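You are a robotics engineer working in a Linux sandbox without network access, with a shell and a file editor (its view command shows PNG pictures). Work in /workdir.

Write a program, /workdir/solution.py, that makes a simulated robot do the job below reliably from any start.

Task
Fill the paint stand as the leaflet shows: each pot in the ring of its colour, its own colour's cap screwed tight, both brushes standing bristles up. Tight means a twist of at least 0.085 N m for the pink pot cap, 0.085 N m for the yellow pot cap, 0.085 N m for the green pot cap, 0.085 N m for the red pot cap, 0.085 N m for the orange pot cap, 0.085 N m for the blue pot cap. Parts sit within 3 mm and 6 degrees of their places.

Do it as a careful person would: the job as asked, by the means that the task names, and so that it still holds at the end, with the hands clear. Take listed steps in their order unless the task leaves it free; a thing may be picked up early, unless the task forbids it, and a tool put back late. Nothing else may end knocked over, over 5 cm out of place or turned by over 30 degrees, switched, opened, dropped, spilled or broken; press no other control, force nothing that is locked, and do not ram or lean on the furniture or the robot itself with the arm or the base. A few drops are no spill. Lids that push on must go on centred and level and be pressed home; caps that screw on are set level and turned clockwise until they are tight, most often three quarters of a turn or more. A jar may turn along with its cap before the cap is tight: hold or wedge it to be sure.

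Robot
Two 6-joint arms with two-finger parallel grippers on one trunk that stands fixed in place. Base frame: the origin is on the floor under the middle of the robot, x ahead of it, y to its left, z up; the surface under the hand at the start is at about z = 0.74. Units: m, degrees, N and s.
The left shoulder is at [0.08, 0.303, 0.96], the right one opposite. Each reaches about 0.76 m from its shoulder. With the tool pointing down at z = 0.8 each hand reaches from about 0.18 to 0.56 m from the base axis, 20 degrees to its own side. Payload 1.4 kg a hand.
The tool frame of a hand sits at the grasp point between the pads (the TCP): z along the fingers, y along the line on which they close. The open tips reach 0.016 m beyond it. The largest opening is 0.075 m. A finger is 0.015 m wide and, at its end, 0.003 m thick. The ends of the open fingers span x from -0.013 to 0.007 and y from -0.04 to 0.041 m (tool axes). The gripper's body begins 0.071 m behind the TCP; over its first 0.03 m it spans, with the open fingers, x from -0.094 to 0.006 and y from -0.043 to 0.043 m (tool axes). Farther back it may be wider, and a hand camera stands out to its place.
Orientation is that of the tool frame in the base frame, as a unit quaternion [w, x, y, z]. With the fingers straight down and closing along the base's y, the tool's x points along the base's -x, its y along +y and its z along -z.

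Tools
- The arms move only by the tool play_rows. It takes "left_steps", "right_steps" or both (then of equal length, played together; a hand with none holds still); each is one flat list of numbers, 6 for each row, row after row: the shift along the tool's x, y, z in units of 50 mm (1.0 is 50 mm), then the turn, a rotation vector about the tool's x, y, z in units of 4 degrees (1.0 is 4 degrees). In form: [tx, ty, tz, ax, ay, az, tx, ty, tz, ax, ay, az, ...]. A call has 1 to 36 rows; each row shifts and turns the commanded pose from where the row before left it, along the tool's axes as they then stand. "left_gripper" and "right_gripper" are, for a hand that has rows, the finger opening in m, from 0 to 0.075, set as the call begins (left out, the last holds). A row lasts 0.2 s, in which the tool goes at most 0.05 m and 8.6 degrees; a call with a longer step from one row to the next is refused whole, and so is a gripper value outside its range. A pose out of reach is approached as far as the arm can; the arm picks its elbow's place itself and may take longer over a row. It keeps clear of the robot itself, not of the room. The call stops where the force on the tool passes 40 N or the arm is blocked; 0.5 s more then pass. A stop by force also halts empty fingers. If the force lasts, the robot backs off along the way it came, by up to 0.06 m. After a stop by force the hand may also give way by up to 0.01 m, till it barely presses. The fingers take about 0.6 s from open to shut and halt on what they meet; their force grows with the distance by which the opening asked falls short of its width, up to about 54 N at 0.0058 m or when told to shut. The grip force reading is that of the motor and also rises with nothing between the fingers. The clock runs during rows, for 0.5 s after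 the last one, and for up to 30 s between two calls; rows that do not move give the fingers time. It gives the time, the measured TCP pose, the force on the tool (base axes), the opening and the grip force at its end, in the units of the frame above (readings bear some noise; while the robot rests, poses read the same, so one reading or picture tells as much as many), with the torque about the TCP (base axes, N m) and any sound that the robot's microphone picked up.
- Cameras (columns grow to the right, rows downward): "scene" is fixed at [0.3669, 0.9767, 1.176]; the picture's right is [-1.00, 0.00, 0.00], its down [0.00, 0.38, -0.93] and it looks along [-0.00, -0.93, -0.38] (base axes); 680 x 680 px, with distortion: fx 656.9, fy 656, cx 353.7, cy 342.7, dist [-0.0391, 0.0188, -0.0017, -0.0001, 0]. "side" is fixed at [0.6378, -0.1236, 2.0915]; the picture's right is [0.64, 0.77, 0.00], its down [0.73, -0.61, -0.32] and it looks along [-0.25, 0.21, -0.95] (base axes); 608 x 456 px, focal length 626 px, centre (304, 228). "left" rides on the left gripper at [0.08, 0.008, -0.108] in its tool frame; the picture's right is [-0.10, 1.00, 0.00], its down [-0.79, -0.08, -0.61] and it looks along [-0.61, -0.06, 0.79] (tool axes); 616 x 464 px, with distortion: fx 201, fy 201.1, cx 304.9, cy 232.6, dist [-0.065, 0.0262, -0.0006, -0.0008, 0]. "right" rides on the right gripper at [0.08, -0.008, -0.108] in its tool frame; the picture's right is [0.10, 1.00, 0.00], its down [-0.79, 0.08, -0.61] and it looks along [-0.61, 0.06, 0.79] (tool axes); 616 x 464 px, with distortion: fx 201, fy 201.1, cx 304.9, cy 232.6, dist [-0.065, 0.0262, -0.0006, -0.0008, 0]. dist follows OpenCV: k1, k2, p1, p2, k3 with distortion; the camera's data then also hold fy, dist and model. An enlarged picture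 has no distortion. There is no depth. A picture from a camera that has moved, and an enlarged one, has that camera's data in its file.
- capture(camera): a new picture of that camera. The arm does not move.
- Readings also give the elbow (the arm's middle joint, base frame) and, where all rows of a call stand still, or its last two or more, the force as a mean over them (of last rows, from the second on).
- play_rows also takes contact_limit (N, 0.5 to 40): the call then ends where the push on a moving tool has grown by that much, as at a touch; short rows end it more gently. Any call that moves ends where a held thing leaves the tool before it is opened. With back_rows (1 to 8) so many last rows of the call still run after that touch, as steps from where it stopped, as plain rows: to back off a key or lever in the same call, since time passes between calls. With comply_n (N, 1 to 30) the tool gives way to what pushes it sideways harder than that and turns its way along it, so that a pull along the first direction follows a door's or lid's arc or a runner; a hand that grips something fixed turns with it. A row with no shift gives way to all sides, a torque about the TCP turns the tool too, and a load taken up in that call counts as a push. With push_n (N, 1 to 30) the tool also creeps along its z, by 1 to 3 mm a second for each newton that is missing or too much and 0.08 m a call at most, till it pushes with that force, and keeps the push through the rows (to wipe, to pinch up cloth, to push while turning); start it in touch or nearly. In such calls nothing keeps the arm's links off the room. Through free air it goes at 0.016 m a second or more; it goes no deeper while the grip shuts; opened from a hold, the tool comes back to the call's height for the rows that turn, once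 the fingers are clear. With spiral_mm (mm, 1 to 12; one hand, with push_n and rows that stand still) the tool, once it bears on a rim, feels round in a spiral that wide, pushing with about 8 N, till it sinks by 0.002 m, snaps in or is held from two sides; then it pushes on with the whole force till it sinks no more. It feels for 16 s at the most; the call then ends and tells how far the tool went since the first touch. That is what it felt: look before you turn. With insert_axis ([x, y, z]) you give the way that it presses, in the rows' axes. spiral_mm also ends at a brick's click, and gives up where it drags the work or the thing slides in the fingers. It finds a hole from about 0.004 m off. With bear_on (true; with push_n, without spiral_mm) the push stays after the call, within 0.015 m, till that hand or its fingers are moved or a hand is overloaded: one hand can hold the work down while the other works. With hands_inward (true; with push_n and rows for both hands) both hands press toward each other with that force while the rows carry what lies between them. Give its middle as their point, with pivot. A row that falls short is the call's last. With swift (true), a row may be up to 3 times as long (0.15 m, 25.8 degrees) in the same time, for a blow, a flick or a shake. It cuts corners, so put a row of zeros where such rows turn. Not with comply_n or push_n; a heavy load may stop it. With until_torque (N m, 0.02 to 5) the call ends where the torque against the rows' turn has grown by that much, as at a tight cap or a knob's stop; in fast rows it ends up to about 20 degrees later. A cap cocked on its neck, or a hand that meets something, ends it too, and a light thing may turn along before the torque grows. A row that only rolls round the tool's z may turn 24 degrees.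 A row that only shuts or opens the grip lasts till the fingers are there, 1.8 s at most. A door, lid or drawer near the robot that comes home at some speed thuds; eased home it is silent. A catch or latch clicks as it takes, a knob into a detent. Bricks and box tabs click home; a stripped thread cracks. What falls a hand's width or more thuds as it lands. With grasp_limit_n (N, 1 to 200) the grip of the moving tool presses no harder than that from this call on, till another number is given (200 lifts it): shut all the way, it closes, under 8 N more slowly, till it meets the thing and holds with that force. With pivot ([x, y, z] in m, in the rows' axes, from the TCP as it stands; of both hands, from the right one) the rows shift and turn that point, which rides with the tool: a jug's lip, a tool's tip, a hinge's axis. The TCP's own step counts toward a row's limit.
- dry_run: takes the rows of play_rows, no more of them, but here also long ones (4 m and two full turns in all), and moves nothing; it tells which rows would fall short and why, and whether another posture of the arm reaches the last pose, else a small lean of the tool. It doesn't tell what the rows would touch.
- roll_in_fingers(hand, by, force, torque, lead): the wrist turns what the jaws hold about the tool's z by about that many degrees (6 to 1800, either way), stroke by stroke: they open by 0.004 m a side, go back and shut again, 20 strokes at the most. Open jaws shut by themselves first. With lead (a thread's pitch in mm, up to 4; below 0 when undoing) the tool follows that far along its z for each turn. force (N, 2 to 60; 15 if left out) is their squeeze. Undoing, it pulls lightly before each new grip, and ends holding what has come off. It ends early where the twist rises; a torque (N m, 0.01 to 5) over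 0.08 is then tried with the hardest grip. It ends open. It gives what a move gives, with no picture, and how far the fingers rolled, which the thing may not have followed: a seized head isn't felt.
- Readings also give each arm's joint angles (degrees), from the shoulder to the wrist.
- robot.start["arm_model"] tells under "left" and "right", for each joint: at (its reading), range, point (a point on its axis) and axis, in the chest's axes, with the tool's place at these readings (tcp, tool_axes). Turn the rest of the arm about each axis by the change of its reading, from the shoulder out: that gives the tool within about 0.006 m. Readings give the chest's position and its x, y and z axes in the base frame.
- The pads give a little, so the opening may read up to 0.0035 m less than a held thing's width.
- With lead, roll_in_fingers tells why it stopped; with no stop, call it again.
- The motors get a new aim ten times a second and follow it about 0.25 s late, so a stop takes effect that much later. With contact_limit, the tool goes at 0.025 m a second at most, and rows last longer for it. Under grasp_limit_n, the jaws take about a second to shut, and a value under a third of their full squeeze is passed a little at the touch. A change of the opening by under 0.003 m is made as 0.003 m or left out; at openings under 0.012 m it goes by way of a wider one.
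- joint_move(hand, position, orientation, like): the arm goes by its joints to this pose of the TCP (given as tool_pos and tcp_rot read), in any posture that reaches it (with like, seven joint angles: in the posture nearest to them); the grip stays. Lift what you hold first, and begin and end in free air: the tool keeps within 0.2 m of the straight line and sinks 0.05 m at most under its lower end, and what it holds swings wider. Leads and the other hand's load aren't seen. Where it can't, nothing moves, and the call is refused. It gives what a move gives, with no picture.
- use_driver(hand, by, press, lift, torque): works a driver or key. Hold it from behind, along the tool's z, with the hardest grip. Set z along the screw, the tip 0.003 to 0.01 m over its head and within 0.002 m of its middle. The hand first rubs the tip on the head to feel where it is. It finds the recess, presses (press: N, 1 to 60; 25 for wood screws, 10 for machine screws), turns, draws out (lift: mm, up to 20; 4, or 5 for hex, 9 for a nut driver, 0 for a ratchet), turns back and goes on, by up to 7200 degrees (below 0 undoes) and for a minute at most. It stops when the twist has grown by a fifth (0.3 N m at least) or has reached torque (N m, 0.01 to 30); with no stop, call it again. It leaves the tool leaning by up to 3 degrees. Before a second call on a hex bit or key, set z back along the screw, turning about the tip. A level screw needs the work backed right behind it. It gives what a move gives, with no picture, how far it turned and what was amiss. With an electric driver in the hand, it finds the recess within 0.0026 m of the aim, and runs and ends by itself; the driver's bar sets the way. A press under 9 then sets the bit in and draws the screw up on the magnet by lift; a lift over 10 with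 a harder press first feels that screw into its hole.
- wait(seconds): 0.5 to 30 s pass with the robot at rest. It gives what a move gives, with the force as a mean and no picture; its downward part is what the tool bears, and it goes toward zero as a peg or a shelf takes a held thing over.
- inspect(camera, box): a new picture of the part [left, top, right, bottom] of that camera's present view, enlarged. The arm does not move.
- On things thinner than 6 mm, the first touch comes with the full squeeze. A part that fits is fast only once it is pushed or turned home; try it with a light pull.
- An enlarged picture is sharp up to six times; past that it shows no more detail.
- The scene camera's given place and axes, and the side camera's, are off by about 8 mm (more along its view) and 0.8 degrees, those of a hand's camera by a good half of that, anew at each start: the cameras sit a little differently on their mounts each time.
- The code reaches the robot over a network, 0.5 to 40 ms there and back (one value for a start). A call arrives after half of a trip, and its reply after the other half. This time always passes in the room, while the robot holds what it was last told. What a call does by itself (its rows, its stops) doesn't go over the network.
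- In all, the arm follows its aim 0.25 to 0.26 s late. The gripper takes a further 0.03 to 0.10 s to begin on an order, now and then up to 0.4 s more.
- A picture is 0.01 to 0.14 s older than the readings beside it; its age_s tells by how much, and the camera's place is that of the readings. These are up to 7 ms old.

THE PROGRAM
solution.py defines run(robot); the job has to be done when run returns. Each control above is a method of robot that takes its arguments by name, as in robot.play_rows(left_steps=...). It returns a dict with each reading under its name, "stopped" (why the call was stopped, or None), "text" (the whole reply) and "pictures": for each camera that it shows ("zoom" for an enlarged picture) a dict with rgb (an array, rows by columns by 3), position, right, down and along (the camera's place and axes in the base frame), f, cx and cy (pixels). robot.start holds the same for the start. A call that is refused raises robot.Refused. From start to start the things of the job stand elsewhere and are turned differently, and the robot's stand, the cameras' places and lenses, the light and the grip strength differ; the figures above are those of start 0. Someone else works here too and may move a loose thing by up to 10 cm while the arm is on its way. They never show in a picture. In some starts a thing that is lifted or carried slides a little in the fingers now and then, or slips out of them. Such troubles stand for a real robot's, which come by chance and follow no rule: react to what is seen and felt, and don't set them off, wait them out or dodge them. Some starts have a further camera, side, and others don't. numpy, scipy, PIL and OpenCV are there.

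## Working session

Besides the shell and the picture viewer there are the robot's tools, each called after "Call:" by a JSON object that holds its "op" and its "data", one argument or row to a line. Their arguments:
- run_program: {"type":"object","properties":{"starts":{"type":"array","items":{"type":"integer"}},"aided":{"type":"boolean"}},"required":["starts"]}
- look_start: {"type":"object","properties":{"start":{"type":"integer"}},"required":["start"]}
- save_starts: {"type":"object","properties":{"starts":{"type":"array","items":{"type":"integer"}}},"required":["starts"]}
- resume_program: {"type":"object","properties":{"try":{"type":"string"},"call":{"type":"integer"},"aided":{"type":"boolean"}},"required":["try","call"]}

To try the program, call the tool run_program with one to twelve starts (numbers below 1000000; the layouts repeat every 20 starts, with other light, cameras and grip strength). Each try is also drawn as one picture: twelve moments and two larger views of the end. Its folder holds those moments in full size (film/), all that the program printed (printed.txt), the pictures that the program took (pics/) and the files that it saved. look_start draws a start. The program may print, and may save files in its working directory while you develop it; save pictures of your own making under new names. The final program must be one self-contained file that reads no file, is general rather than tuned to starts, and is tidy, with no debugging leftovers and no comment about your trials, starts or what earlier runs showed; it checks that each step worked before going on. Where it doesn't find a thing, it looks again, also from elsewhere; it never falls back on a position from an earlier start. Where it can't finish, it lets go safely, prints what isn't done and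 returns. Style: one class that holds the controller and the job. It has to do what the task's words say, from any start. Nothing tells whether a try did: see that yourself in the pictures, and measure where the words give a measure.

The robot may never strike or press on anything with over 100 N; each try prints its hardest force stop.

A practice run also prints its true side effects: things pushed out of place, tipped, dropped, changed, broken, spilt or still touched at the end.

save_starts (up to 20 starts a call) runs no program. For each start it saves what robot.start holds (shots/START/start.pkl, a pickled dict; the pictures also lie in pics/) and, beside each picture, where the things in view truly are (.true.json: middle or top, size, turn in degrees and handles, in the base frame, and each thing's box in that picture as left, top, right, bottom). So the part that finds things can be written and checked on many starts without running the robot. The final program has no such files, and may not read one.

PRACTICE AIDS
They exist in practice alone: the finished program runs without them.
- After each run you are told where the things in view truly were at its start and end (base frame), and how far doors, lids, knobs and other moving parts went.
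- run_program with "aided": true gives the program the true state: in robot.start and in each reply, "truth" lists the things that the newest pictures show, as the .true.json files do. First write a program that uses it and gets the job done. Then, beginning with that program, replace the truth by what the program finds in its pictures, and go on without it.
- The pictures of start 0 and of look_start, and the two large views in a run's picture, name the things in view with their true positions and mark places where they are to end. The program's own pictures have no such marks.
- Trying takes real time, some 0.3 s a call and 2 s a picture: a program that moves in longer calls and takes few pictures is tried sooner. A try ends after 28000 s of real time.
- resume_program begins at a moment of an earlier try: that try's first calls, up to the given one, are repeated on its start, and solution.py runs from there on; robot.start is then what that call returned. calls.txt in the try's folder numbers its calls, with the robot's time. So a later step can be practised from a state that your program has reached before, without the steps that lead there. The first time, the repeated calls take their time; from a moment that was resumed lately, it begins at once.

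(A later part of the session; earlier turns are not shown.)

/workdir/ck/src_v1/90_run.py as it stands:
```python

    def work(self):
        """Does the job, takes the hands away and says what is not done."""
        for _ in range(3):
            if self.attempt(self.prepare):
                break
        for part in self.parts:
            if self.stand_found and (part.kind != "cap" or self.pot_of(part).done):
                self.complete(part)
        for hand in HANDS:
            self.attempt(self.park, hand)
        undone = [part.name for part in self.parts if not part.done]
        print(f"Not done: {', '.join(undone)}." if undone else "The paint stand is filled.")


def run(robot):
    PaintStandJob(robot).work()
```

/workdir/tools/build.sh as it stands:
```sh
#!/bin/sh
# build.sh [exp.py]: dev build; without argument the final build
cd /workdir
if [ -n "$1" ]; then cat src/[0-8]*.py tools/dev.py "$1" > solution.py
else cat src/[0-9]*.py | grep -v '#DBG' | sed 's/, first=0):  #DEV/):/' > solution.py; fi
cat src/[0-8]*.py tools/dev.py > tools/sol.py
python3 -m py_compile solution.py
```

```bash
cd /workdir && cat src/40_control.py
```

```text
class PaintStandJob:
    """The controller of both arms and the job that it does."""

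    def __init__(self, robot):
        self.robot = robot
        self.now = robot.start
        self.aim, self.mount, self.lens = {}, {}, {}
        for hand in HANDS:
            p, R = self.aim[hand] = read_pose(robot.start, hand)
            picture = robot.start["pictures"][hand]
            axes = Rotation.from_matrix(np.c_[picture["right"], picture["down"], picture["along"]]).as_matrix()
            self.mount[hand] = (R.T @ (picture["position"] - p), R.T @ axes)
            self.lens[hand] = make_view(picture, None, None, None)
        self.parts = [make_part(kind, colour, well) for kind in ("pot", "cap") for colour, well in WELLS.items()]
        self.parts += [make_part("brush", "purple", hole) for hole in BRUSH_HOLES]
        self.stand_found = False
        self.setbacks = 0
        self.emptied = []
        self.cast = dict.fromkeys(HANDS, np.zeros(2))
        self.parked = dict.fromkeys(HANDS, False)
        self.pressing = dict.fromkeys(HANDS, NO_FORCE)
        # What is learnt from the rings: 18 errors of each arm, then the stand's x, y and turn.
        self.state = np.zeros(39)
        self.doubt = np.diag(np.r_[ARM_DOUBT, ARM_DOUBT, STAND_DOUBT] ** 2)
        self.backlash = dict.fromkeys(HANDS, np.zeros(18))

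    # ------------------------------------------------------------ where things are

    @property
    def approach(self):
        return APPROACHES[self.setbacks % len(APPROACHES)]

    def errors(self, hand, state=None):
        first = 18 * HANDS.index(hand)
        return self.state[first:first + 18] + self.backlash[hand] if state is None else state[first:first + 18]

    def joints(self, hand):
        return read_joints(self.now, hand)

    def pose(self, hand):
        """The true place and axes of the fingers."""
        return bent_pose(hand, self.joints(hand), self.errors(hand))

    def joints_for(self, hand, p, R, margin=1.5 * DEG):
        """The joint readings at which the fingers truly take this pose, or None."""
        read_p, read_R = p, R
        for _ in range(4):
            q = inverse(hand, read_p, read_R, -10 * DEG)
            if q is None:
                read_p = read_p + 0.01 * unit(BASE[hand] - read_p)
                continue
            true_p, true_R = bent_pose(hand, q, self.errors(hand))
            read_p, read_R = read_p + p - true_p, R @ true_R.T @ read_R
        return None if q is None else inverse(hand, read_p, read_R, margin)

    def stand(self, state=None):
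        x, y, turn = (self.state if state is None else state)[36:]
        return np.array([x, y, STAND_Z]), rot_z(turn)

    def over_stand(self, point, margin=0.0):
        return (np.abs(self.in_stand_frame(point)[:2]) < STAND_HALF + margin).all()

    def on_stand(self, spot, height=None):
        place, axes = self.stand()
        return place + axes @ (spot if height is None else np.r_[spot[:2], height])

    def in_stand_frame(self, point):
        place, axes = self.stand()
        return (point - place) @ axes

    def load(self, hand):
        return next((part for part in self.parts if part.hand == hand), None)

    def pot_of(self, cap):
        return next(part for part in self.parts if part.colour == cap.colour)

    def held_pose(self, hand):
        """The true foot and axis of what a hand holds."""
        (p, R), part = self.pose(hand), self.load(hand)
        return p + R @ part.held_foot, R @ part.held_axis

    def held_grasp(self, part):
        return (PAD - part.held_foot) @ part.held_axis, np.arctan2(-part.held_axis[0], -part.held_axis[2])

    def carry_pose(self, part, foot, axis, heading):
        """The pose of the hand that brings the part in it to this foot and axis."""
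        R = grasp_pose(foot, axis, *self.held_grasp(part), heading)[1]
        R = align(R @ part.held_axis, axis) @ R
        return foot - R @ part.held_foot, R

    def clearance(self, hand, p, R, opening, target=None):
        """How far the hand stays from all but its target; with no target, its load counts too."""
        balls, load = hand_balls(p, R, opening), self.load(hand)
        if load and not target:
            line = load.held_foot + np.outer(np.linspace(0.3 * RADIUS[load.kind], LENGTH[load.kind], 9), load.held_axis)
            balls = np.vstack([balls, np.c_[p + line @ R.T, np.full(9, RADIUS[load.kind])]])
        centres, radii = balls[:, :3], balls[:, 3]
        tips = ((centres - p) @ R[:, 2] > -0.035) & (target is not None)
        gaps = [(centres[:, 2] - TRAY_RIM_Z - radii)[~tips]]
        gaps.append(norm(np.maximum(centres[:, ::2] - [BEAM_X, BEAM_Z], 0)) - radii)
        if self.stand_found:
            local = self.in_stand_frame(centres)
            gap = norm(np.maximum(np.c_[np.abs(local[:, :2]) - STAND_HALF, local[:, 2]], 0)) - radii
            gaps.append(gap[~tips | (local[:, 2] < 0)])
        for part in self.parts:
            if part.foot is not None and not part.hand and part is not target:
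                if not (target and target.kind == "cap" and norm((p + R @ PAD - part.foot)[:2]) < 0.012):
                    gaps.append(distance_to_part(centres, part.kind, part.foot, part.axis) - radii)
        return np.concatenate(gaps).min()

    # ------------------------------------------------------------ moving

    def note(self, reply):
        """Takes in a reply's readings and checks that each hand still has its load."""
        self.now = reply
        for part in self.parts:
            if part.hand and reply[part.hand + "_width"] < RADIUS[part.kind]:
                part.hand = part.foot = None
                raise Setback(f"the {part.name} slipped out of the fingers")

    def play(self, hand, path):
        """Plays joint positions, one a row, and keeps track of the commanded pose."""
        (p, R), rows, aims = self.aim[hand], [], []
        for q in path:
            next_p, next_R = forward(hand, q)[:2]
            parts = int(max(norm(next_p - p) / 0.045, norm(rotvec(R.T @ next_R)) / (8 * DEG))) + 1
            for left in range(parts, 0, -1):
                shift = np.round(R.T @ (next_p - p) / left, 4)
                turn = np.round(rotvec(R.T @ next_R) / DEG / left, 2)
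                p, R = p + R @ shift, R @ rot(turn * DEG)
                rows.append(np.r_[shift / 0.05, turn / 4])
                aims.append((p, R))
        for first in range(0, len(rows), 36):
            reply = self.robot.play_rows(**{hand + "_steps": np.ravel(rows[first:first + 36]).tolist()})
            self.aim[hand] = read_pose(reply, hand) if reply["stopped"] else aims[:first + 36][-1]
            self.note(reply)
            if reply["stopped"]:
                self.note(self.robot.wait(seconds=1.5))
                return False
        return True

    def confirm_aim(self, hand):
        """Sets the commanded pose outright, since a row that falls short moves it without a word."""
        x, y, z, w = Rotation.from_matrix(self.aim[hand][1]).as_quat()
        before = read_pose(self.now, hand)  #DBG
        reply = self.robot.joint_move(hand=hand, position=self.aim[hand][0].tolist(), orientation=[w, x, y, z],
                                      like=self.now[hand + "_joint angles"])
        print("COURSE", self.robot.n, np.round(norm(read_pose(reply, hand)[0] - before[0]) / MM, 1), np.round(norm(rotvec(read_pose(reply, hand)[1] @ before[1].T)) / DEG, 1))  #DBG
        self.note(reply)

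    def follow(self, hand, path, forces=None):
        """Follows joint positions. Each moving joint is led by what friction holds it back,
        and by what its spring needs to press with the given force."""
        here, led = self.joints(hand), []
        aimed = inverse(hand, *self.aim[hand], -10 * DEG)
        lead = np.clip(0 if aimed is None else aimed - here, -JOINT_LAG, JOINT_LAG)
        for q, force in zip(path, forces or [NO_FORCE] * len(path)):
            moving = np.abs(q - here) > 0.08 * DEG
            lead = np.where(moving, np.sign(q - here) * JOINT_LAG, lead * 0.5)
            here = np.where(moving, q, here)
            led.append(q + lead + jacobian(hand, q, PAD)[:3].T @ force / STIFFNESS)
        self.pressing[hand] = NO_FORCE
        arrived = self.play(hand, led + led[-1:] * 2)
        self.pressing[hand] = force * arrived
        return arrived

    def move(self, hand, stops, speed=0.05):
        """Goes straight from stop to stop. A stop is a true pose and the force to press with there."""
        (p, R), force, path, forces = self.pose(hand), self.pressing[hand], [self.joints(hand)], []
        for next_p, next_R, next_force in stops:
            turn = rotvec(next_R @ R.T)
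            count = max(norm(next_p - p) / (0.2 * speed), norm(turn) / (6 * DEG), norm(next_force - force) / 4, 1)
            for share in np.linspace(0, 1, int(np.ceil(count)) + 1)[1:]:
                q = self.joints_for(hand, p + (next_p - p) * share, rot(turn * share) @ R)
                if q is None:
                    raise Setback(f"the {hand} hand cannot reach {np.round(next_p, 3)}")
                rows = int(np.abs(q - path[-1])[:3].max() / (4 * DEG)) + 1
                path += list(np.linspace(path[-1], q, rows + 1)[1:])
                forces += [force + (next_force - force) * share] * rows
            p, R, force = next_p, next_R, next_force
        return self.follow(hand, path[1:], forces)

    def shift(self, hand, way):
        p, R = self.pose(hand)
        self.move(hand, [(p + way, R, NO_FORCE)])

    def carry(self, part, feet, heading, axis=UP, speed=0.05):
        self.move(part.hand, [(*self.carry_pose(part, foot, axis, heading), NO_FORCE) for foot in feet], speed)

    def above(self, hand, p, R, height):
        """The joints for a pose raised to this height, and drawn toward an easy one if it must be."""
        toward = bearing(hand, p)
        easy, turn = BASE[hand] + 0.35 * facing(toward), rotvec(tool(toward, 30 * DEG) @ R.T)
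        for share in np.arange(0, 1, 0.05):
            q = self.joints_for(hand, np.r_[(p + share * (easy - p))[:2], max(p[2], height)], rot(share * turn) @ R)
            if q is not None and (q[2] > LEAST_ELBOW or p[2] >= height):
                return q
        return None

    def travel(self, hand, p, R):
        """Goes to a true pose over everything on the table, no higher than is needed."""
        if not self.parked[other(hand)] and not self.load(other(hand)):
            self.park(other(hand))
        self.cross(hand, p, R)

    def cross(self, hand, p, R):
        self.backlash[hand] = np.zeros(18)
        here, goal, best = self.joints(hand), self.joints_for(hand, p, R), (-0.008, None)

        def gap(path):
            return min([self.clearance(hand, *bent_pose(hand, q, self.errors(hand)), self.now[hand + "_width"])
                        for q in path] + [0.018])

        for height in np.arange(0.83, 1.1, 0.025):
            up, over = self.above(hand, *self.pose(hand), height), self.above(hand, p, R, height)
            if goal is None or up is None or over is None or best[0] > -MM:
                break
            legs = [joint_steps(hand, *ends) for ends in ((here, up), (up, over), (over, goal))]
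            margin = min(gap(legs[0]) - gap([here]), gap([up] + legs[1]) - 0.018, gap(legs[2]) - gap([goal]))
            best = max(best, (margin, sum(legs, []) or [goal]), key=lambda way: way[0])
        if best[1] is None:
            raise Setback(f"the {hand} hand has no free way to {np.round(p, 3)}")
        self.parked[hand] = False
        if not self.follow(hand, best[1]):
            raise Setback(f"the {hand} hand met something on its way")
        self.confirm_aim(hand)

    def park(self, hand):
        """Takes a hand out to its own side, with its load upright."""
        outward, load = np.sign(BASE[hand][1]) * 45 * DEG, self.load(hand)
        tilt = np.clip(self.held_grasp(load)[1] if load else 15 * DEG, 0, 60 * DEG)
        self.cross(hand, BASE[hand] + (0.27 + 0.2 * np.sin(tilt)) * facing(outward), tool(outward, tilt))
        self.parked[hand] = True

    def grip(self, hand, opening, force=200):
        rows = 3 if opening else 6
        self.note(self.robot.play_rows(**{hand + "_steps": [0.0] * 6 * rows, hand + "_gripper": opening},
                                       grasp_limit_n=force))
        return self.now[hand + "_width"]

    # ------------------------------------------------------------ looking

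    def camera(self, hand):
        (p, R), (offset, axes) = self.pose(hand), self.mount[hand]
        return p + R @ offset, R @ axes

    def look(self, hand, points=None, margin=12):
        """A picture from a hand's camera, enlarged round these points if some are given."""
        p, R = self.camera(hand)
        if points is None:
            return make_view(self.robot.capture(camera=hand)["pictures"][hand], p, R, self.cast[hand])
        size = np.array(self.lens[hand].rgb.shape[1::-1])
        uv = np.clip(pixels(self.lens[hand], (np.array(points) - p) @ R), 0, size)
        share = np.clip(((np.ptp(uv, axis=0) + 2 * margin) / size).max(), 1 / 5.5, 0.7)
        corner = np.clip((uv.min(0) + uv.max(0) - share * size) / 2, 0, size * (1 - share))
        box = [int(v) for v in np.r_[corner, corner + share * size]]
        return make_view(self.robot.inspect(camera=hand, box=box)["pictures"]["zoom"], p, R, self.cast[hand])

    def find_fingertips(self, hand):
        """Finds where the camera truly sits, from the fingertips at several openings."""
        tips = []
        for opening in (0.075, 0.055, 0.035, 0.02):
            width = self.grip(hand, opening)
            p, R = self.pose(hand)
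            corners = [TIP_CORNER * [1, side, 1] + [0, side * width / 2, 0] for side in (-1, 1)]
            view = self.look(hand, [p + R @ corner for corner in corners], 22)
            for corner in corners:
                guess, behind = project(view, p + np.array([corner, corner - [0, 0, 0.01]]) @ R.T)
                found = find_tip(view, guess, unit(guess - behind))
                if found is not None:
                    tips.append((view, corner, found))
        offset, axes = self.mount[hand]

        def misses(d):
            return np.ravel([(pixels(view, (corner - offset - d[:3]) @ axes @ rot_z(d[3])) - found) * 145 / view.f[0]
                             for view, corner, found in tips])

        if len(tips) < 6:
            return False
        fit = least_squares(misses, np.zeros(4), loss="soft_l1", f_scale=0.1, x_scale=[MM, MM, MM, DEG])
        fit = least_squares(misses, fit.x, loss="cauchy", f_scale=0.2, x_scale=[MM, MM, MM, DEG])
        print("TIPS", hand, fit.x / [MM, MM, MM, DEG], np.round(fit.fun, 2))  #DBG
        if np.sum(norm(fit.fun.reshape(-1, 2)) < 0.4) < 6 or norm(fit.x[:3]) > 0.03:
            return False
        self.mount[hand] = (offset + fit.x[:3], axes @ rot_z(fit.x[3]))
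        return True

    def learn(self, hand, view, rough):
        """Fits the rings in a view and refines the arm's errors and the stand's place."""
        fit = fit_stand(view, *self.stand(), rough)
        if fit is None:
            print("unseen", end="\n" if rough else " ")  #DBG
            return False
        seen_R, seen_t, information = fit
        q, (offset, axes), first = self.joints(hand), self.mount[hand], 18 * HANDS.index(hand)

        def misses(state):
            (p, R), (place, turn) = bent_pose(hand, q, self.errors(hand, state)), self.stand(state)
            return np.r_[rotvec((R @ axes).T @ turn @ seen_R.T), (R @ axes).T @ (place - p - R @ offset) - seen_t]

        state = self.state
        for _ in range(3):
            miss = misses(state)
            slopes = np.array([(misses(state + 1e-6 * e) - miss) / 1e-6 for e in np.eye(39)]).T
            slack = slopes[:, first:first + 18] * BACKLASH
            spread = slopes @ self.doubt @ slopes.T + slack @ slack.T + 4 * np.linalg.inv(information)
            surprise = miss + slopes @ (self.state - state)
            weighted = np.linalg.solve(spread, surprise)
            state = self.state - self.doubt @ slopes.T @ weighted
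        print("LEARN", hand, int(rough), np.round(surprise[:3] / DEG, 2), np.round(surprise[3:] / MM, 1), round(surprise @ weighted, 1), np.round(state[36:] * [1, 1, 1 / DEG], 4))  #DBG
        if surprise @ weighted > 150:
            return False
        self.state, self.backlash[hand] = state, -BACKLASH * (slack.T @ weighted)
        self.doubt = self.doubt - self.doubt @ slopes.T @ np.linalg.solve(spread, slopes @ self.doubt)
        self.doubt[36:, 36:] += np.diag(STAND_CREEP ** 2)
        self.cast[hand] = 0.7 * view.cast + 0.3 * (wood_chroma(view.rgb[view.rgb.max(-1) < 245], view.cast) - WOOD)
        for part in self.parts:
            if part.spot is not None:
                part.foot = self.on_stand(part.spot)
        return True

    def sight(self, hand, spot=(0, 0), rough=False):
        """Looks at the rings and holes round a spot, to know just where this hand is over the stand."""
        corners = [self.on_stand((0.6 * spot[0] + x, y), 0) for x in (-0.09, 0.09) for y in (-0.06, 0.06)]
        view = self.look(hand, corners)
        print("SIGHT", self.robot.n, end=" ")  #DBG
        return self.learn(hand, view, rough) or self.learn(hand, view, not rough)

    def check_stand(self, hand, spot=(0, 0)):
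        """Sights the stand. If that fails, its place is given up, and the arm's errors are in doubt again."""
        if not self.sight(hand, spot):
            self.stand_found = False
            arm = slice(18 * HANDS.index(hand), 18 * HANDS.index(hand) + 18)
            self.doubt[arm, arm] += np.diag((ARM_DOUBT / 3) ** 2)
            raise Setback("the stand is not seen where it was")

    def measure(self, hand, part, foot, axis, slack, lean=2 * DEG):
        """The foot and axis of a part that is expected here, from an enlarged picture, or None."""
        view = self.look(hand, [foot, foot + axis * LENGTH[part.kind]], 70 if slack == WIDELY else 36)
        hidden = 0.02 * (part.kind == "pot" and part.hand == other(hand)) if part.spot is None else -part.spot[2]
        found = fit_part(view, part.kind, part.colour, foot, axis, np.array(slack) * MM, lean, hidden)
        print("MEASURE", self.robot.n, part.name, slack, None if found is None else (np.round((found[0] - foot) / MM, 1), round(np.arccos(min(1, found[1] @ axis)) / DEG, 1)))  #DBG
        return found

    def measure_held(self, part, resting_z=None):
        """Sees how a part sits in the fingers, unless it is a pot or cap that is not held from its top.
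        Where it rests on something, its height is known."""
        foot, axis = self.held_pose(part.hand)
        if part.kind != "brush" and abs(self.held_grasp(part)[1] - 25 * DEG) > 45 * DEG:
            return True
        if resting_z is None:
            found = self.measure(part.hand, part, foot, axis, (5, 5, 5), part.lean)
        else:
            found = self.measure(part.hand, part, np.r_[foot[:2], resting_z], axis, (3, 3, 0.05))
        if found is not None:
            p, R = self.pose(part.hand)
            part.held_foot, part.held_axis = (found[0] - p) @ R, found[1] @ R
        return found is not None
```

```bash
cd /workdir && cat src/50_plan.py
```

```text
    # ------------------------------------------------------------ finding

    def lookouts(self, hand):
        """Takes a hand from one place with a wide view to the next, and gives its heading at each."""
        for radius, turn, tilt in LOOKOUTS:
            heading = -np.sign(BASE[hand][1]) * (turn * DEG - abs(self.approach[0]) / 3)
            self.travel(hand, BASE[hand] + radius * facing(heading) - 0.02 * UP, tool(heading, tilt * DEG))
            yield heading

    def find_stand(self):
        """Looks round till the stand's rings are seen, and then at them with each free hand from several sides."""
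        free = [hand for hand in HANDS if not self.load(hand)]
        state, doubt = self.state, block_diag(self.doubt[:36, :36], np.diag(STAND_DOUBT ** 2))
        for hand in HANDS:
            if not self.parked[hand]:
                self.park(hand)
        for hand in free:
            for _ in self.lookouts(hand):
                score, place = spot_stand(self.look(hand))
                print("STAND", hand, score, place)  #DBG
                if score > 1.2:
                    self.state, self.doubt = np.r_[state[:36], place], doubt
                    self.stand_found = self.sight(hand, rough=True)
                    if self.stand_found and all(map(self.study_stand, sorted(free, key=lambda each: each != hand))):
                        return
                    self.state, self.stand_found = state, False
        raise Setback("the stand is not found")

    def study_stand(self, hand):
        seen, toward = 0, bearing(hand, self.stand()[0])
        for turn, tilt, height in ((0, 15, 0.13), (45, 25, 0.1), (-45, 25, 0.1), (0, 38, 0.1), (20, 5, 0.12)):
            R = tool(toward + turn * DEG, tilt * DEG)
            for back in np.arange(0.03, 0.3, 0.01):
                p = self.on_stand((0, 0), height) - back * facing(toward)
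                if self.joints_for(hand, p, R, 24 * DEG) is not None:
                    self.travel(hand, p, R)
                    seen += self.sight(hand, rough=True)
                    break
        return seen >= 2

    def notice(self, hand, centre, half, wanted=None):
        """Notes the loose parts that an enlarged picture of a place shows, and gives them.
        A wanted pot or cap that does not stand there is looked for in any posture."""
        view, noticed = self.look(hand, centre + half * circle(8)), []
        fallen = wanted and wanted.kind != "brush" and wanted.foot is not None and wanted.axis[2] < LEVEL
        loose = [part for part in self.parts if not part.hand and part.spot is None and not (fallen and part is wanted)]
        matches = []
        for kind, floor in product(("pot", "cap"), (TRAY_Z, STAND_Z)[:1 + self.over_stand(centre, half)]):
            parts = [part for part in loose if part.kind == kind]
            found = spot_upright(view, kind, [part.colour for part in parts], floor, centre, half)
            matches += [(*found[part.colour], part) for part in parts]
        for score, foot, part in sorted(matches, key=lambda match: -match[0]):
            alone = all(seen is not part and norm(seen.foot - foot) > 0.025 for seen in noticed)
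            if score > 0.6 and alone and self.over_stand(foot) == (foot[2] > TRAY_RIM_Z):
                if fit_part(view, part.kind, part.colour, foot, UP, np.array(ROUGHLY) * MM, 2 * DEG):
                    part.foot, part.axis = foot, UP
                    noticed.append(part)
        if wanted and wanted.kind != "brush" and not any(seen is wanted for seen in noticed):
            noticed += [wanted] * self.notice_fallen(view, wanted, centre, half)
        brushes = [part for part in loose if part.kind == "brush"]
        found = spot_brushes(view, BRUSH_REST_Z, centre, half + 0.05)
        ways = [[0.03 if part.foot is None else norm(part.foot - foot + HANDLE_GRIP * (part.axis - axis)) for part in brushes]
                for foot, axis in found]
        for row, column in zip(*linear_sum_assignment(np.reshape(ways, (len(found), len(brushes))))):
            brushes[column].foot, brushes[column].axis = found[row]
            noticed.append(brushes[column])
        print("NOTICE", self.robot.n, hand, [part.name for part in noticed])  #DBG
        return noticed

    def notice_fallen(self, view, part, centre, half):
        """Matches a pot or cap in any posture with the largest patches of its paint; tells whether it is found."""
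        grid, well = plan_view(view, STAND_Z + 0.01, centre, half, 2 * MM)[0], self.on_stand(part.home, 0)
        paint = colour_classes(view, grid, part.colour, well, part.kind == "cap") == 0
        share = cv2.GaussianBlur(paint.astype(np.float32), (0, 0), 4)
        peaks = (share == cv2.dilate(share, np.ones((17, 17)))) & (share > 0.15)
        best = (250, None, None)
        for guess in grid[peaks][np.argsort(-share[peaks])][:3]:
            flatness = 30 if part.kind == "cap" or self.over_stand(guess) else 200
            if not self.over_stand(guess):
                ray = guess - view.p
                guess = view.p + ray * (TRAY_Z - 2 * MM + CYLINDERS[part.kind][1] - view.p[2]) / ray[2]
            best = max(best, fit_fallen(view, part.kind, part.colour, well, guess, flatness), key=lambda fit: fit[0])
        if best[1] is not None:
            part.foot, part.axis = best[1:]
            print("FALLEN", self.robot.n, part.name, round(best[0]), np.round(part.foot + part.axis * LENGTH[part.kind] / 2, 3), np.round(part.axis, 2))  #DBG
        return best[1] is not None

    def search(self, hand, parts, wanted=None):
        """Looks round with a hand till the places of these parts are known."""
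        for heading in self.lookouts(hand):
            ahead = np.r_[self.pose(hand)[0][:2], TRAY_Z] + 0.02 * facing(heading)
            for aside in (0, 0.14, -0.14):
                self.notice(hand, ahead + aside * facing(heading + np.pi / 2), 0.12, wanted)
                if all(part.foot is not None for part in parts):
                    return True
        return False

    # ------------------------------------------------------------ planning

    def stance(self, hand, part, foot, axis, grasp, swing=0.0):
        """The cheapest way to stand at a part with this grasp (height, tilt): cost and heading.

        swing is how far the hand has to turn to either side there."""
        toward = bearing(hand, foot)
        best, (liked, tilt) = (np.inf, None), self.approach + [toward, 0]
        widest = (85 if abs(axis[2]) > LEVEL else 115) * DEG
        headings = [heading for heading in level_headings(axis, toward) if abs(wrap(heading - toward)) < widest]
        for heading in sorted(headings, key=lambda heading: abs(wrap(heading - liked))):
            fingers = grasp_pose(foot, axis, *grasp, heading)[1][:, 2]
            cost = abs(np.arctan2(fingers @ facing(heading), -fingers[2]) - tilt) / (12 * DEG)
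            cost += abs(wrap(heading - liked)) / (40 * DEG)
            if cost > best[0]:
                continue
            elbow, gap = np.inf, np.inf
            if norm(foot - self.on_stand(part.home)) < 0.01:
                marks = self.marks_in_view(hand, *grasp_pose(foot + HOVER, axis, *grasp, heading))
                cost += (np.inf, 4, 2, 0)[min(marks, 3)]
            for turn, lift in ((0, 0), (0, 0.03), (0, 0.06)) + (((swing, 0), (-swing, 0)) if swing else ()):
                room = self.room(hand, part, *grasp_pose(foot + lift * UP, axis, *grasp, heading + turn))
                elbow, gap = np.minimum((elbow, gap), room)
                if gap <= 0:
                    break
            else:
                cost += max(58 * DEG - elbow, 0) / (8 * DEG) + max(0.014 - gap, 0) / (3 * MM)
                best = (cost, heading) if cost < best[0] else best
        return best

    def marks_in_view(self, hand, p, R):
        """How many of the stand's rings and holes a hand has to steer by in this pose."""
        (offset, axes), lens = self.mount[hand], self.lens[hand]
        marks = np.array([self.on_stand(mark, 0) for mark in (*WELLS.values(), *BRUSH_HOLES)])
        uv = pixels(lens, (marks - p - R @ offset) @ R @ axes)
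        return (np.abs(uv - lens.centre) < lens.centre - 15).all(1).sum()

    def room(self, hand, part, p, R):
        """The elbow's bend and the open hand's clearance in a pose at a part; zeros if it is out of reach."""
        q = self.joints_for(hand, p, R, 8 * DEG)
        if q is None or q[2] < LEAST_ELBOW or (p + R @ self.mount[hand][0])[0] < BEAM_X + 0.01:
            return 0.0, 0.0
        return q[2], self.clearance(hand, p, R, OPENING[part.kind], part)

    def stances(self, part, foot, axis, choice, swing=0.0):
        """Cost and heading for each hand and grasp that can work on a part at this place."""
        found = {(hand, grasp): self.stance(hand, part, foot, axis, grasp, swing) for hand in HANDS for grasp in choice}
        return {way: stance for way, stance in found.items() if stance[1] is not None}

    def home_stances(self, part, choice):
        return self.stances(part, self.on_stand(part.home), UP, choice, 15 * DEG * (part.kind == "cap"))

    def best_stance(self, part, choice, swing=0.0):
        """The best hand, grasp and heading to work on a part in its place."""
        ways = self.stances(part, self.on_stand(part.spot), UP, choice, swing)
        if not ways:
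            raise Setback(f"no hand reaches the {part.name}")
        (hand, grasp), (_, heading) = min(ways.items(), key=lambda way: way[1])
        return hand, grasp, heading

    def route(self, part):
        """The cheapest hand, grasp and heading to take a part with, and the stages on its way home:
        to be passed on to another grasp, or to be set down on a corner of the stand."""
        choice, upright = grasps(part.kind), part.axis[2] > LEVEL
        puts, takes = self.home_stances(part, choice), self.stances(part, part.foot, part.axis, choice)
        routes = [(takes[way][0] + puts[way][0], way, takes[way][1], []) for way in takes if way in puts]
        endings = [(cost, way, []) for way, (cost, _) in puts.items()]
        parked = upright and part.foot[2] > STAND_Z - 0.008 and routes
        if part.kind != "brush" and not parked and not any(route[0] < 5 for route in routes):
            for corner in FREE_CORNERS:
                stops, stages = self.stances(part, self.on_stand(corner, 0), UP, choice), [("set down", corner)]
                rest = min([stops[way][0] + puts[way][0] for way in stops if way in puts], default=np.inf)
                endings += [(max(cost, rest) + 3, way, stages) for way, (cost, _) in stops.items()]
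                routes += [(max(takes[way][0] + stops[way][0], rest) + 3, way, takes[way][1], stages)
                           for way in takes if way in stops]
        if not upright:
            choice = grasps_from_above(part)
            for (hand, grasp), (cost, heading) in self.stances(part, part.foot, part.axis, choice).items():
                between = [("pass", (HANDLE_GRIP, 90 * DEG))] * (grasp[0] == FERRULE_GRIP)
                cost += 7 + 3 * len(between)
                routes += [(cost + rest, (hand, grasp), heading, between + [("pass", way[1])] + stages)
                           for rest, way, stages in endings if (way[0] == hand) == bool(between)]
        routes = [route for route in routes if route[0] < np.inf]
        if not routes:
            part.foot = None
            raise Setback(f"no hand can bring the {part.name} to its place")
        cost, (hand, grasp), heading, onward = min(routes, key=lambda route: route[0])
        print("ROUTE", part.name, round(cost, 1), hand, round(grasp[0], 3), round(grasp[1] / DEG), round(heading / DEG), [(a, np.round(b, 3)) for a, b in onward])  #DBG
        return hand, grasp, heading, onward

    def heading_at(self, part, foot, swing=0.0):
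        """The best heading to bring a held part to this place with."""
        heading = self.stance(part.hand, part, foot, UP, self.held_grasp(part), swing)[1]
        if heading is None:
            raise Setback(f"the {part.hand} hand cannot bring the {part.name} to {np.round(foot, 3)}")
        return heading
```

```bash
cd /workdir && cat src/60_job.py src/90_run.py
```

```text
    # ------------------------------------------------------------ taking and putting

    def take(self, part):
        """Goes over a part, looks again and, if it still lies as it did, takes it."""
        foot, axis, (hand, grasp, heading, part.onward) = part.foot, part.axis, self.route(part)
        p, R = grasp_pose(foot, axis, *grasp, heading)
        self.travel(hand, p + 0.075 * UP, R)
        self.grip(hand, OPENING[part.kind])
        middle = foot + axis * [1, 1, 0] * 0.37 * LENGTH[part.kind]
        if not any(seen is part for half in (0.075, 0.14) for seen in self.notice(hand, middle, half, part)):
            if self.measure(hand, part, foot, axis, ROUGHLY) is None:
                part.foot = None
                raise Setback(f"the {part.name} is not where it was")
        heading = level_headings(part.axis, heading)[0]
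        p, R = grasp_pose(part.foot, part.axis, *grasp, heading)
        if norm(part.foot - foot) > 0.015 or part.axis @ axis < np.cos(20 * DEG):
            return
        if self.room(hand, part, p, R)[1] <= 0:
            raise Setback(f"there is no room to take the {part.name} from this side")
        if part.kind == "brush" or part.axis[2] > LEVEL:
            self.close_in(part, hand, grasp, heading, UP, (0.04 if part.kind == "pot" else 0.028, 0))
        else:
            # Every other time, a fallen pot is taken higher up, over a tray's rim that it may have rolled against.
            higher = 0.006 * (part.kind == "pot" and self.setbacks % 2 == 0)
            self.move(hand, [(p + 0.045 * UP, R, NO_FORCE)])
            self.reach(hand, p + higher * UP, R)
        self.clasp(part, hand)
        if part.axis[2] > LEVEL and not self.over_stand(part.foot):
            self.emptied.insert(0, part.foot)
        self.shift(hand, 0.045 * UP)
        if not self.measure_held(part):
            raise Setback(f"the {part.name} is not seen well in the fingers")

    def close_in(self, part, hand, grasp, heading, way, distances):
        """Brings the open fingers round a part in steps, measuring its place before each."""
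        for distance, slack in zip(distances, (WIDELY if part.hand else ROUGHLY, ROUGHLY)):
            found = self.measure(hand, part, part.foot, part.axis, slack, (4 if part.hand else 2) * DEG)
            if found is None:
                raise Setback(f"the {part.name} is not seen well")
            part.foot = found[0]
            if part.kind == "brush" or part.hand:
                part.axis = found[1]
                heading = heading if part.hand else level_headings(part.axis, heading)[0]
            p, R = grasp_pose(part.foot, part.axis, *grasp, heading)
            self.reach(hand, p + distance * way, R)

    def reach(self, hand, p, R):
        """Goes straight to a pose, and back again if something is in the way."""
        start = self.pose(hand)
        arrived = self.move(hand, [(p, R, NO_FORCE)])
        print("AT", self.robot.n, np.round((self.pose(hand)[0] - p) @ R / MM, 1))  #DBG
        if not arrived or norm(self.pose(hand)[0] - p) > 9 * MM:
            self.move(hand, [(*start, NO_FORCE)])
            raise Setback(f"something is in the way of the {hand} hand")

    def clasp(self, part, hand):
        """Shuts the fingers on a part and checks its width."""
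        width = self.grip(hand, 0, GRIP_FORCE)
        print("CLASP", self.robot.n, part.name, width)  #DBG
        if not -3.5 * MM < width - 2 * RADIUS[part.kind] < 1.5 * MM:
            self.grip(hand, OPENING[part.kind])
            raise Setback(f"the fingers did not shut on the {part.name}")
        p, R = self.pose(hand)
        part.hand, part.held_foot, part.held_axis = hand, (part.foot - p) @ R, part.axis @ R
        part.held_foot[1] = part.held_axis[1] = 0
        part.lean = (3 if part.kind != "brush" and part.axis[2] > LEVEL else 12) * DEG

    def let_go(self, part):
        """Opens the fingers and raises them; gives the hand."""
        hand = part.hand
        (part.foot, part.axis), part.hand = self.held_pose(hand), None
        if abs(part.axis[2]) > 0.9:
            part.axis = np.sign(part.axis[2]) * UP
        self.grip(hand, OPENING[part.kind])
        self.shift(hand, 0.045 * UP)
        return hand

    def set_down(self, part, corner):
        """Stands a pot or cap on a free corner of the stand, to be taken anew."""
        heading = self.heading_at(part, self.on_stand(corner, 0))
        self.travel(part.hand, *self.carry_pose(part, self.on_stand(corner, 0.035), UP, heading))
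        self.check_stand(part.hand)
        self.measure_held(part)
        self.carry(part, [self.on_stand(corner, -0.004)], heading)
        self.let_go(part)

    def put_aside(self, part):
        """Puts a part that is not getting home down where something stood before, in a posture that the grasp allows."""
        hand, size = part.hand, LENGTH[part.kind]
        corners = [self.on_stand(corner, 0) for corner in FREE_CORNERS if part.kind != "brush"]
        leans = {"pot": (0, 90, -90, 180), "cap": (0, 180), "brush": (90, -90)}[part.kind]
        for lean, place in product(leans, self.emptied + corners):
            axis = rot_z(bearing(hand, place)) @ rot_y(lean * DEG) @ UP
            foot = place - axis * size / 2 + UP * (RADIUS[part.kind] if abs(lean) == 90 else size / 2)
            heading = self.stance(hand, part, foot, axis, self.held_grasp(part))[1]
            if heading is not None:
                self.travel(hand, *self.carry_pose(part, foot + 0.04 * UP, axis, heading))
                self.carry(part, [foot], heading, axis)
                self.let_go(part)
                return
        raise Setback(f"there is no free place for the {part.name}")

    def insert(self, part):
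        """Puts a pot into its well or a brush into its hole, and checks that it stands there."""
        hand, heading = part.hand, self.heading_at(part, self.on_stand(part.home))

        def depth():
            return STAND_Z - self.held_pose(hand)[0][2]

        p, R = self.carry_pose(part, self.on_stand(part.home) + HOVER, UP, heading)
        short = p - 0.13 * facing(heading) + 0.025 * UP
        if self.marks_in_view(hand, p, R) < 3 and self.room(hand, part, short, R)[1] > 0:
            self.travel(hand, short, R)
            self.sight(hand, part.home)
        self.travel(hand, *self.carry_pose(part, self.on_stand(part.home) + HOVER, UP, heading))
        self.check_stand(hand, part.home)
        self.measure_held(part)
        for attempt, beyond in enumerate(np.outer([0, 0, 1.5, -1.5, 3, -3], MM * facing(heading))):
            self.carry(part, [self.on_stand(part.home, 0.012)], heading)
            self.sight(hand, part.home)
            if not attempt:
                self.measure_held(part)
            self.carry(part, [self.on_stand(part.home, height) + beyond for height in (0.003, -0.012)], heading, speed=0.02)
            print("INSERT", self.robot.n, np.round((self.held_pose(hand)[0] - self.on_stand(part.home)) / MM, 1))  #DBG
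            if depth() < 0.006:
                self.sight(hand, part.home)
                self.measure_held(part, STAND_Z)
                continue
            seated = self.carry_pose(part, self.on_stand(part.home) + beyond, UP, heading)
            self.move(hand, [(*seated, force * -UP) for force in (0, 3, 3, 1)])
            print("SEATED", self.robot.n, np.round((self.held_pose(hand)[0] - self.on_stand(part.home)) / MM, 1))  #DBG
            if depth() > -0.66 * part.home[2]:
                part.spot = part.home
                return self.confirm(part, self.let_go(part))
        self.carry(part, [self.on_stand(part.home, 0.02)], heading)
        raise Setback(f"the {part.name} does not go in")

    def examine(self, part, hand):
        """Looks at a part that was put in its place, and gives how far it stands above its seat."""
        self.check_stand(hand, part.home)
        found = self.measure(hand, part, self.on_stand(part.spot), UP, (1.2, 1.2, 5))
        if found is None:
            part.misses += 1
            if part.misses % 3 == 0:
                part.spot = part.foot = None
            raise Setback(f"the {part.name} is not seen in its place")
        offset = self.in_stand_frame(found[0]) - part.home
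        print("EXAMINE", self.robot.n, part.name, np.round(offset / MM, 1), round(np.arccos(found[1][2]) / DEG, 1))  #DBG
        if norm(offset[:2]) > 4 * MM or offset[2] > 6.5 * MM or found[1][2] < np.cos(6 * DEG):
            part.spot, part.foot = None, found[0]
            raise Setback(f"the {part.name} does not stand in its place")
        part.spot = np.r_[part.home[:2] + offset[:2], part.spot[2]]
        return offset[2]

    def confirm(self, part, hand=None):
        """Checks that a part is home, with a hand that is over it or else from a new side."""
        if hand is None:
            hand, grasp, heading = self.best_stance(part, grasps(part.kind))
            self.travel(hand, *grasp_pose(self.on_stand(part.home) + 0.045 * UP, UP, *grasp, heading))
        if self.examine(part, hand) > 2 * MM and part.kind == "cap":
            part.tight = False
            raise Setback(f"the {part.name} is not screwed down")
        part.done = True

    # ------------------------------------------------------------ caps

    def start_cap(self, cap):
        """Hooks a cap's low edge over the neck, then slides and levels it till it sinks onto the thread."""
        hand, heading = cap.hand, self.heading_at(cap, self.on_stand(cap.home), 15 * DEG)
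        pot, low = self.pot_of(cap), -facing(heading)
        leaning, first = rot(np.cross(UP, low) * HOOK_TILT) @ UP, heading + 15 * DEG
        self.travel(hand, *self.carry_pose(cap, self.on_stand(pot.spot, RIM + 0.035), leaning, first))
        aim = HOOK_OFFSET * low
        for _ in range(6):
            self.check_stand(hand)
            found = self.measure(hand, pot, pot.foot, UP, (1.5, 1.5, 0.2), DEG)
            if found is not None:
                pot.spot = np.r_[self.in_stand_frame(found[0])[:2], pot.home[2]]
            self.measure_held(cap)
            self.carry(cap, [self.on_stand(pot.spot, RIM + 0.012) + aim], first, leaning)
            self.sight(hand)
            rim = self.on_stand(pot.spot, RIM)
            self.carry(cap, [rim + aim + lift * UP for lift in (0.003, -0.005)], first, leaning, 0.02)
            self.sight(hand)
            rim = self.on_stand(pot.spot, RIM)
            self.measure_held(cap, rim[2])
            offset = self.held_pose(hand)[0] - rim
            print("TOUCH", self.robot.n, np.round(offset @ rot_z(heading) / MM, 1), self.rel(cap, heading), round(self.held_grasp(cap)[1] / DEG))  #DBG
            aim = aim + np.clip(0.6 * (HOOK_OFFSET * low - offset), -MM, MM) * [1, 1, 0]
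            stops = [(offset, leaning, 0, 0), (0 * low, leaning, 15, 1.5), (-0.003 * UP, UP, 25, 0.5), (-0.006 * UP, UP, 30, 0)]
            self.move(hand, [(*self.carry_pose(cap, rim + way, axis, first - turn * DEG), -4 * UP - push * low)
                             for way, axis, turn, push in stops], 0.01)
            print("READ", np.round((self.held_pose(hand)[0] - rim) @ rot_z(heading) / MM, 1))  #DBG
            self.sight(hand)
            print("HOOK", self.robot.n, np.round((self.held_pose(hand)[0] - rim) @ rot_z(heading) / MM, 1), self.rel(cap, heading))  #DBG
            if self.held_pose(hand)[0][2] < rim[2] - 3.5 * MM:
                self.move(hand, [(*self.pose(hand), -UP)])
                cap.spot = np.r_[pot.spot[:2], THREAD_START]
                return self.let_go(cap)
            self.carry(cap, [rim + 0.004 * UP], heading)
            self.carry(cap, [rim + 0.035 * UP], first, leaning)
        raise Setback(f"the {cap.name} does not sink onto its neck")

    def turn_range(self, hand, cap, grasp, heading):
        """The headings between which the hand can turn a cap, from the leftmost to the rightmost."""
        ends = []
        for side in (1, -1):
            end = heading + side * 25 * DEG
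            for turn in heading + side * np.arange(30, 51, 5) * DEG:
                if self.room(hand, cap, *grasp_pose(cap.foot, UP, *grasp, turn))[1] < 0.005:
                    break
                end = turn
            ends.append(end)
        return ends

    def stroke(self, hand, stops):
        """Grips a cap and turns it while it wedges the pot in its well. Gives the twist at the end."""
        if abs(self.grip(hand, 0) - 2 * RADIUS["cap"] + MM) > 2 * MM:
            self.grip(hand, OPENING["cap"])
            raise Setback("the fingers did not shut on the cap")
        force = -PRESS_FORCE * UP + WEDGE_FORCE * facing(bearing(hand, stops[0][0]))
        arrived = self.move(hand, [(p, R, force) for p, R in stops])
        twist = self.now[hand + "_torque"][2]
        print("STROKE", self.robot.n, self.now[hand + "_width"], self.now[hand + "_contact_force"], self.now[hand + "_torque"], end=" ")  #DBG
        if arrived:
            self.move(hand, [(*stops[-1], -UP)])
        self.grip(hand, OPENING["cap"])
        if not arrived:
            raise Setback("the hand was stopped while it turned the cap")
        return twist

    def screw(self, cap):
        """Turns a cap down in strokes, till two have ended with the twist of a tight cap."""
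        hand, grasp, heading = self.best_stance(cap, [(0.006, tilt) for _, tilt in grasps("cap")], 25 * DEG)
        first, last = self.turn_range(hand, cap, grasp, heading)

        def arc(start, end, lift=0.0):
            turns = np.linspace(start, end, int(abs(end - start) / (6 * DEG)) + 2)
            return [grasp_pose(self.on_stand(cap.spot) + lift * UP, UP, *grasp, turn) for turn in turns]

        def swing(start, end, lift=0.0):
            self.move(hand, [(*stop, NO_FORCE) for stop in arc(start, end, lift)])

        self.travel(hand, *arc(heading, heading, 0.033)[0])
        self.grip(hand, OPENING["cap"])
        self.examine(cap, hand)
        print("ON", self.robot.n, hand, round(grasp[1] / DEG), round((first - last) / DEG), self.dbg(hand, cap))  #DBG
        # The hand learns both ends of its swing above the cap before it comes down round it.
        for start, end, lift in ((heading, last, 0.025), (last, first, 0.025), (first, first, 0)):
            swing(start, end, lift)
            self.sight(hand)
        twists = []
        while not cap.tight and len(twists) * (first - last) < MOST_TURN:
            swing(last if twists else first, first)
            twists.append(self.stroke(hand, arc(first, last)))
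            print()  #DBG
            cap.spot[2] = max(cap.spot[2] - (first - last) / (2 * np.pi) * PITCH, SEAT["cap"])
            cap.tight = len(twists) * (first - last) > LEAST_TURN and sorted(twists)[-2] > TIGHT + ROLL_FRICTION
        swing(last, heading)
        self.shift(hand, 0.035 * UP)
        if not cap.tight:
            raise Setback(f"the {cap.name} does not get tight")
        self.confirm(cap, hand)
        print("OFF", self.dbg(hand, cap))  #DBG

    # ------------------------------------------------------------ from hand to hand

    def meeting(self, part, grasp):
        """Where a part is best passed on to this grasp: its foot and axis, and each hand's heading."""
        ways = ((part.hand, self.held_grasp(part)), (other(part.hand), grasp))
        sides = np.sign([BASE[hand][1] for hand, _ in ways])

        def unpack(v):
            return np.array([0.36, 0, 0.96]) + 0.15 * v[:3], rot(np.r_[v[3:5], 0]) @ UP, v[5:] - 1.4 * sides

        def cost(v):
            foot, axis, headings = unpack(v)
            margins, balls = [(foot[2] - 0.9) * 10 + 0.4, (foot[0] - 0.3) * 10 + 0.4], []
            for (hand, way), heading, side in zip(ways, headings, sides):
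                p, R = grasp_pose(foot, axis, *way, heading)
                balls.append(hand_balls(p, R, OPENING[part.kind]))
                margins += [0.2 - side * R[1, 2], (balls[-1][:, 0].min() - BEAM_X) * 10]
                for q in (inverse(hand, p - back * R[:, 2], R, -np.pi) for back in (0, 0.07)):
                    margins += [-2] if q is None else [*(q - JOINT_RANGE[:, 0]), *(JOINT_RANGE[:, 1] - q), q[2] - 0.6]
            a, b = balls[0][:, None], balls[1]
            margins.append((norm(a[..., :3] - b[:, :3]) - a[..., 3] - b[:, 3]).min() * 20)
            return np.exp(-8 * np.array(margins)).sum() + 0.01 * v @ v + 0.08 * v[2] ** 2

        guesses = np.random.default_rng(0).normal(size=(1500, 7)) * [0.3, 0.3, 0.3, 0.8, 0.8, 1.5, 1.5]
        best = min((minimize(cost, guess, method="Powell", options={"xtol": 0.02, "ftol": 0.01})
                    for guess in sorted(guesses, key=cost)[:4]), key=lambda fit: fit.fun)
        print("MEET", round(best.fun, 2), unpack(best.x))  #DBG
        if best.fun > 2:
            raise Setback(f"the {part.name} cannot be passed on")
        return unpack(best.x)

    def hand_over(self, part, grasp):
        """Passes a part to the other hand in the air."""
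        giver, taker = part.hand, other(part.hand)
        foot, axis, headings = self.meeting(part, grasp)
        self.travel(giver, *self.carry_pose(part, foot, axis, headings[0]))
        self.measure_held(part)
        part.foot, part.axis = self.held_pose(giver)
        p, R = grasp_pose(part.foot, part.axis, *grasp, headings[1])
        self.grip(taker, OPENING[part.kind])
        self.travel(taker, p - 0.07 * R[:, 2], R)
        self.close_in(part, taker, grasp, headings[1], -R[:, 2], (0.03, 0))
        self.clasp(part, taker)
        part.onward.pop(0)
        self.grip(giver, OPENING[part.kind])
        self.shift(giver, -0.07 * self.pose(giver)[1][:, 2])
        self.park(giver)
        self.measure_held(part)

    # ------------------------------------------------------------ the job

    def advance(self, part):
        """Takes the next step with a part."""
        if not self.stand_found:
            self.find_stand()
        elif part.spot is not None:
            (self.confirm if part.tight else self.screw)(part)
        elif part.foot is None:
            if not any(self.search(hand, [part], part) for hand in self.finders(part)):
                raise Setback(f"the {part.name} is not found")
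        elif not part.hand:
            self.take(part)
        elif part.onward:
            stage, where = part.onward[0]
            (self.hand_over if stage == "pass" else self.set_down)(part, where)
        else:
            (self.start_cap if part.kind == "cap" else self.insert)(part)

    def attempt(self, step, *arguments):
        """Takes a step and tells whether it went without a setback."""
        try:
            step(*arguments)
        except (Setback, ValueError, self.robot.Refused) as trouble:
            print(f"Setback: {trouble}")
            self.on_setback(trouble)  #DBG
            return False
        return True

    def complete(self, part, first=0):  #DEV
        """Works on a part till it is in its place, with another approach after each setback,
        and with a new grasp after three of them in a row."""
        self.setbacks = in_hand = 0
        self.setbacks = first  #DBG
        for _ in range(45):
            failed = not self.attempt(self.put_aside if in_hand == 3 else self.advance, part)
            self.setbacks, in_hand = self.setbacks + failed, in_hand + failed if part.hand else 0
            if part.done or self.setbacks > 15:
                break
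        if part.hand:
            self.attempt(self.put_aside, part)
        return part.done

    def finders(self, part):
        return HANDS if part.kind == "pot" else HANDS[::-1]

    def prepare(self):
        """Learns where the cameras, the stand and the parts are."""
        for hand in HANDS:
            self.park(hand)
        for hand in HANDS:
            if not self.find_fingertips(hand):
                any(self.find_fingertips(hand) for _ in self.lookouts(hand))
        self.find_stand()
        for hand in HANDS:
            self.search(hand, [part for part in self.parts if self.finders(part)[0] == hand])

    def work(self):
        """Does the job, takes the hands away and says what is not done."""
        while self.setbacks < 3 and not self.attempt(self.prepare):
            self.setbacks += 1
        for part in self.parts:
            if self.stand_found and not any(map(self.load, HANDS)) and (part.kind != "cap" or self.pot_of(part).done):
                self.complete(part)
        for hand in HANDS:
            self.attempt(self.park, hand)
        undone = [part.name for part in self.parts if not part.done]
        print(f"Not done: {', '.join(undone)}." if undone else "The paint stand is filled.")


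def run(robot):
    PaintStandJob(robot).work()
```

```bash
cd /workdir && tools/build.sh && wc -l solution.py && grep -n '#DBG\|#DEV' solution.py; awk 'length>120 {print FILENAME":"FNR": "length}' solution.py | wc -l;  awk 'length>125 {print FNR": "length}' solution.py; cat > tools/lint.py <<'E'
import ast,re,collections
s=open('/workdir/solution.py').read(); t=ast.parse(s)
names=collections.Counter(re.findall(r'[A-Za-z_]\w*',s))
for n in ast.walk(t):
    if isinstance(n,(ast.FunctionDef,ast.ClassDef)) and names[n.name]<2: print('unused def',n.name)
    if isinstance(n,ast.alias) and names[n.asname or n.name]<2: print('unused import',n.name)
for n in t.body:
    if isinstance(n,ast.Assign):
        for m in ast.walk(n):
            if isinstance(m,ast.Name) and isinstance(m.ctx,ast.Store) and names[m.id]<2: print('unused const',m.id)
for f in ast.walk(t):
    if isinstance(f,ast.FunctionDef):
        st={m.id for m in ast.walk(f) if isinstance(m,ast.Name) and isinstance(m.ctx,ast.Store)}|{a.arg for a in f.args.args}
        ld={m.id for m in ast.walk(f) if isinstance(m,ast.Name) and isinstance(m.ctx,ast.Load)}
        u=st-ld-{'_','self'}
        if u: print('unused local',f.name,u)
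print([ (i+1,l.strip()) for i,l in enumerate(s.split('\n')) if 'print(' in l])
E
python3 tools/lint.py
```

```text
1641 solution.py
9
639: 130
1141: 126
1454: 128
unused def run
unused def __init__
unused const TABLE_Z
[(1596, 'print(f"Setback: {trouble}")'), (1637, 'print(f"Not done: {\', \'.join(undone)}." if undone else "The paint stand is filled.")')]
```

```bash
cd /workdir && awk 'length>120 {print FNR": "$0}' solution.py; cat tools/ed.py; nproc; free -g | head -2
```

```text
29: ARM_DOUBT = np.r_[np.array([0.5, 1.5, 1.5, 1.5, 1.5, 1.5, 0, 0.1, 0.3, 0.3, 0.3, 0]) * DEG, [4 * MM] * 3, DEG, DEG, 2 * DEG]
595:         rows.append(np.c_[(r * spokes + height * UP) * MM, np.cross(UP, spokes), unit(outward), np.full(len(spokes), index)])
639:         offset = find_edges(view, uv, normals, np.maximum(reach * sharpness, 1.5), gap, edge_test(view, kind, colour, rows[:, 9]))
651:             return np.r_[0.35 * np.sign(relative) * np.sqrt(np.log1p(relative ** 2)), view.R @ d[:3] / slack, d[3:] / lean]
721:                                    popsize=10, maxiter=40, tol=0.002, polish=False, vectorized=True, updating="deferred")
1141:         ways = [[0.03 if part.foot is None else norm(part.foot - foot + HANDLE_GRIP * (part.axis - axis)) for part in brushes]
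1356:         """Puts a part that is not getting home down where something stood before, in a posture that the grasp allows."""
1391:             self.carry(part, [self.on_stand(part.home, height) + beyond for height in (0.003, -0.012)], heading, speed=0.02)
1454:             stops = [(offset, leaning, 0, 0), (0 * low, leaning, 15, 1.5), (-0.003 * UP, UP, 25, 0.5), (-0.006 * UP, UP, 30, 0)]
G,V,T,C,P,J,W=['/workdir/src/'+n for n in '10_geometry.py 20_vision.py 30_parts.py 40_control.py 50_plan.py 60_job.py 90_run.py'.split()]
def sub(p, old, new, n=1):
    s=open(p).read(); assert s.count(old)==n, (p, old[:60], s.count(old)); open(p,'w').write(s.replace(old,new))
def span(p, start, end, new):
    s=open(p).read(); a=s.index(start); b=s.index(end,a) if end else len(s); open(p,'w').write(s[:a]+new+s[b:])
2
               total        used        free      shared  buff/cache   available
Mem:               3           0           3           0           0           3
```

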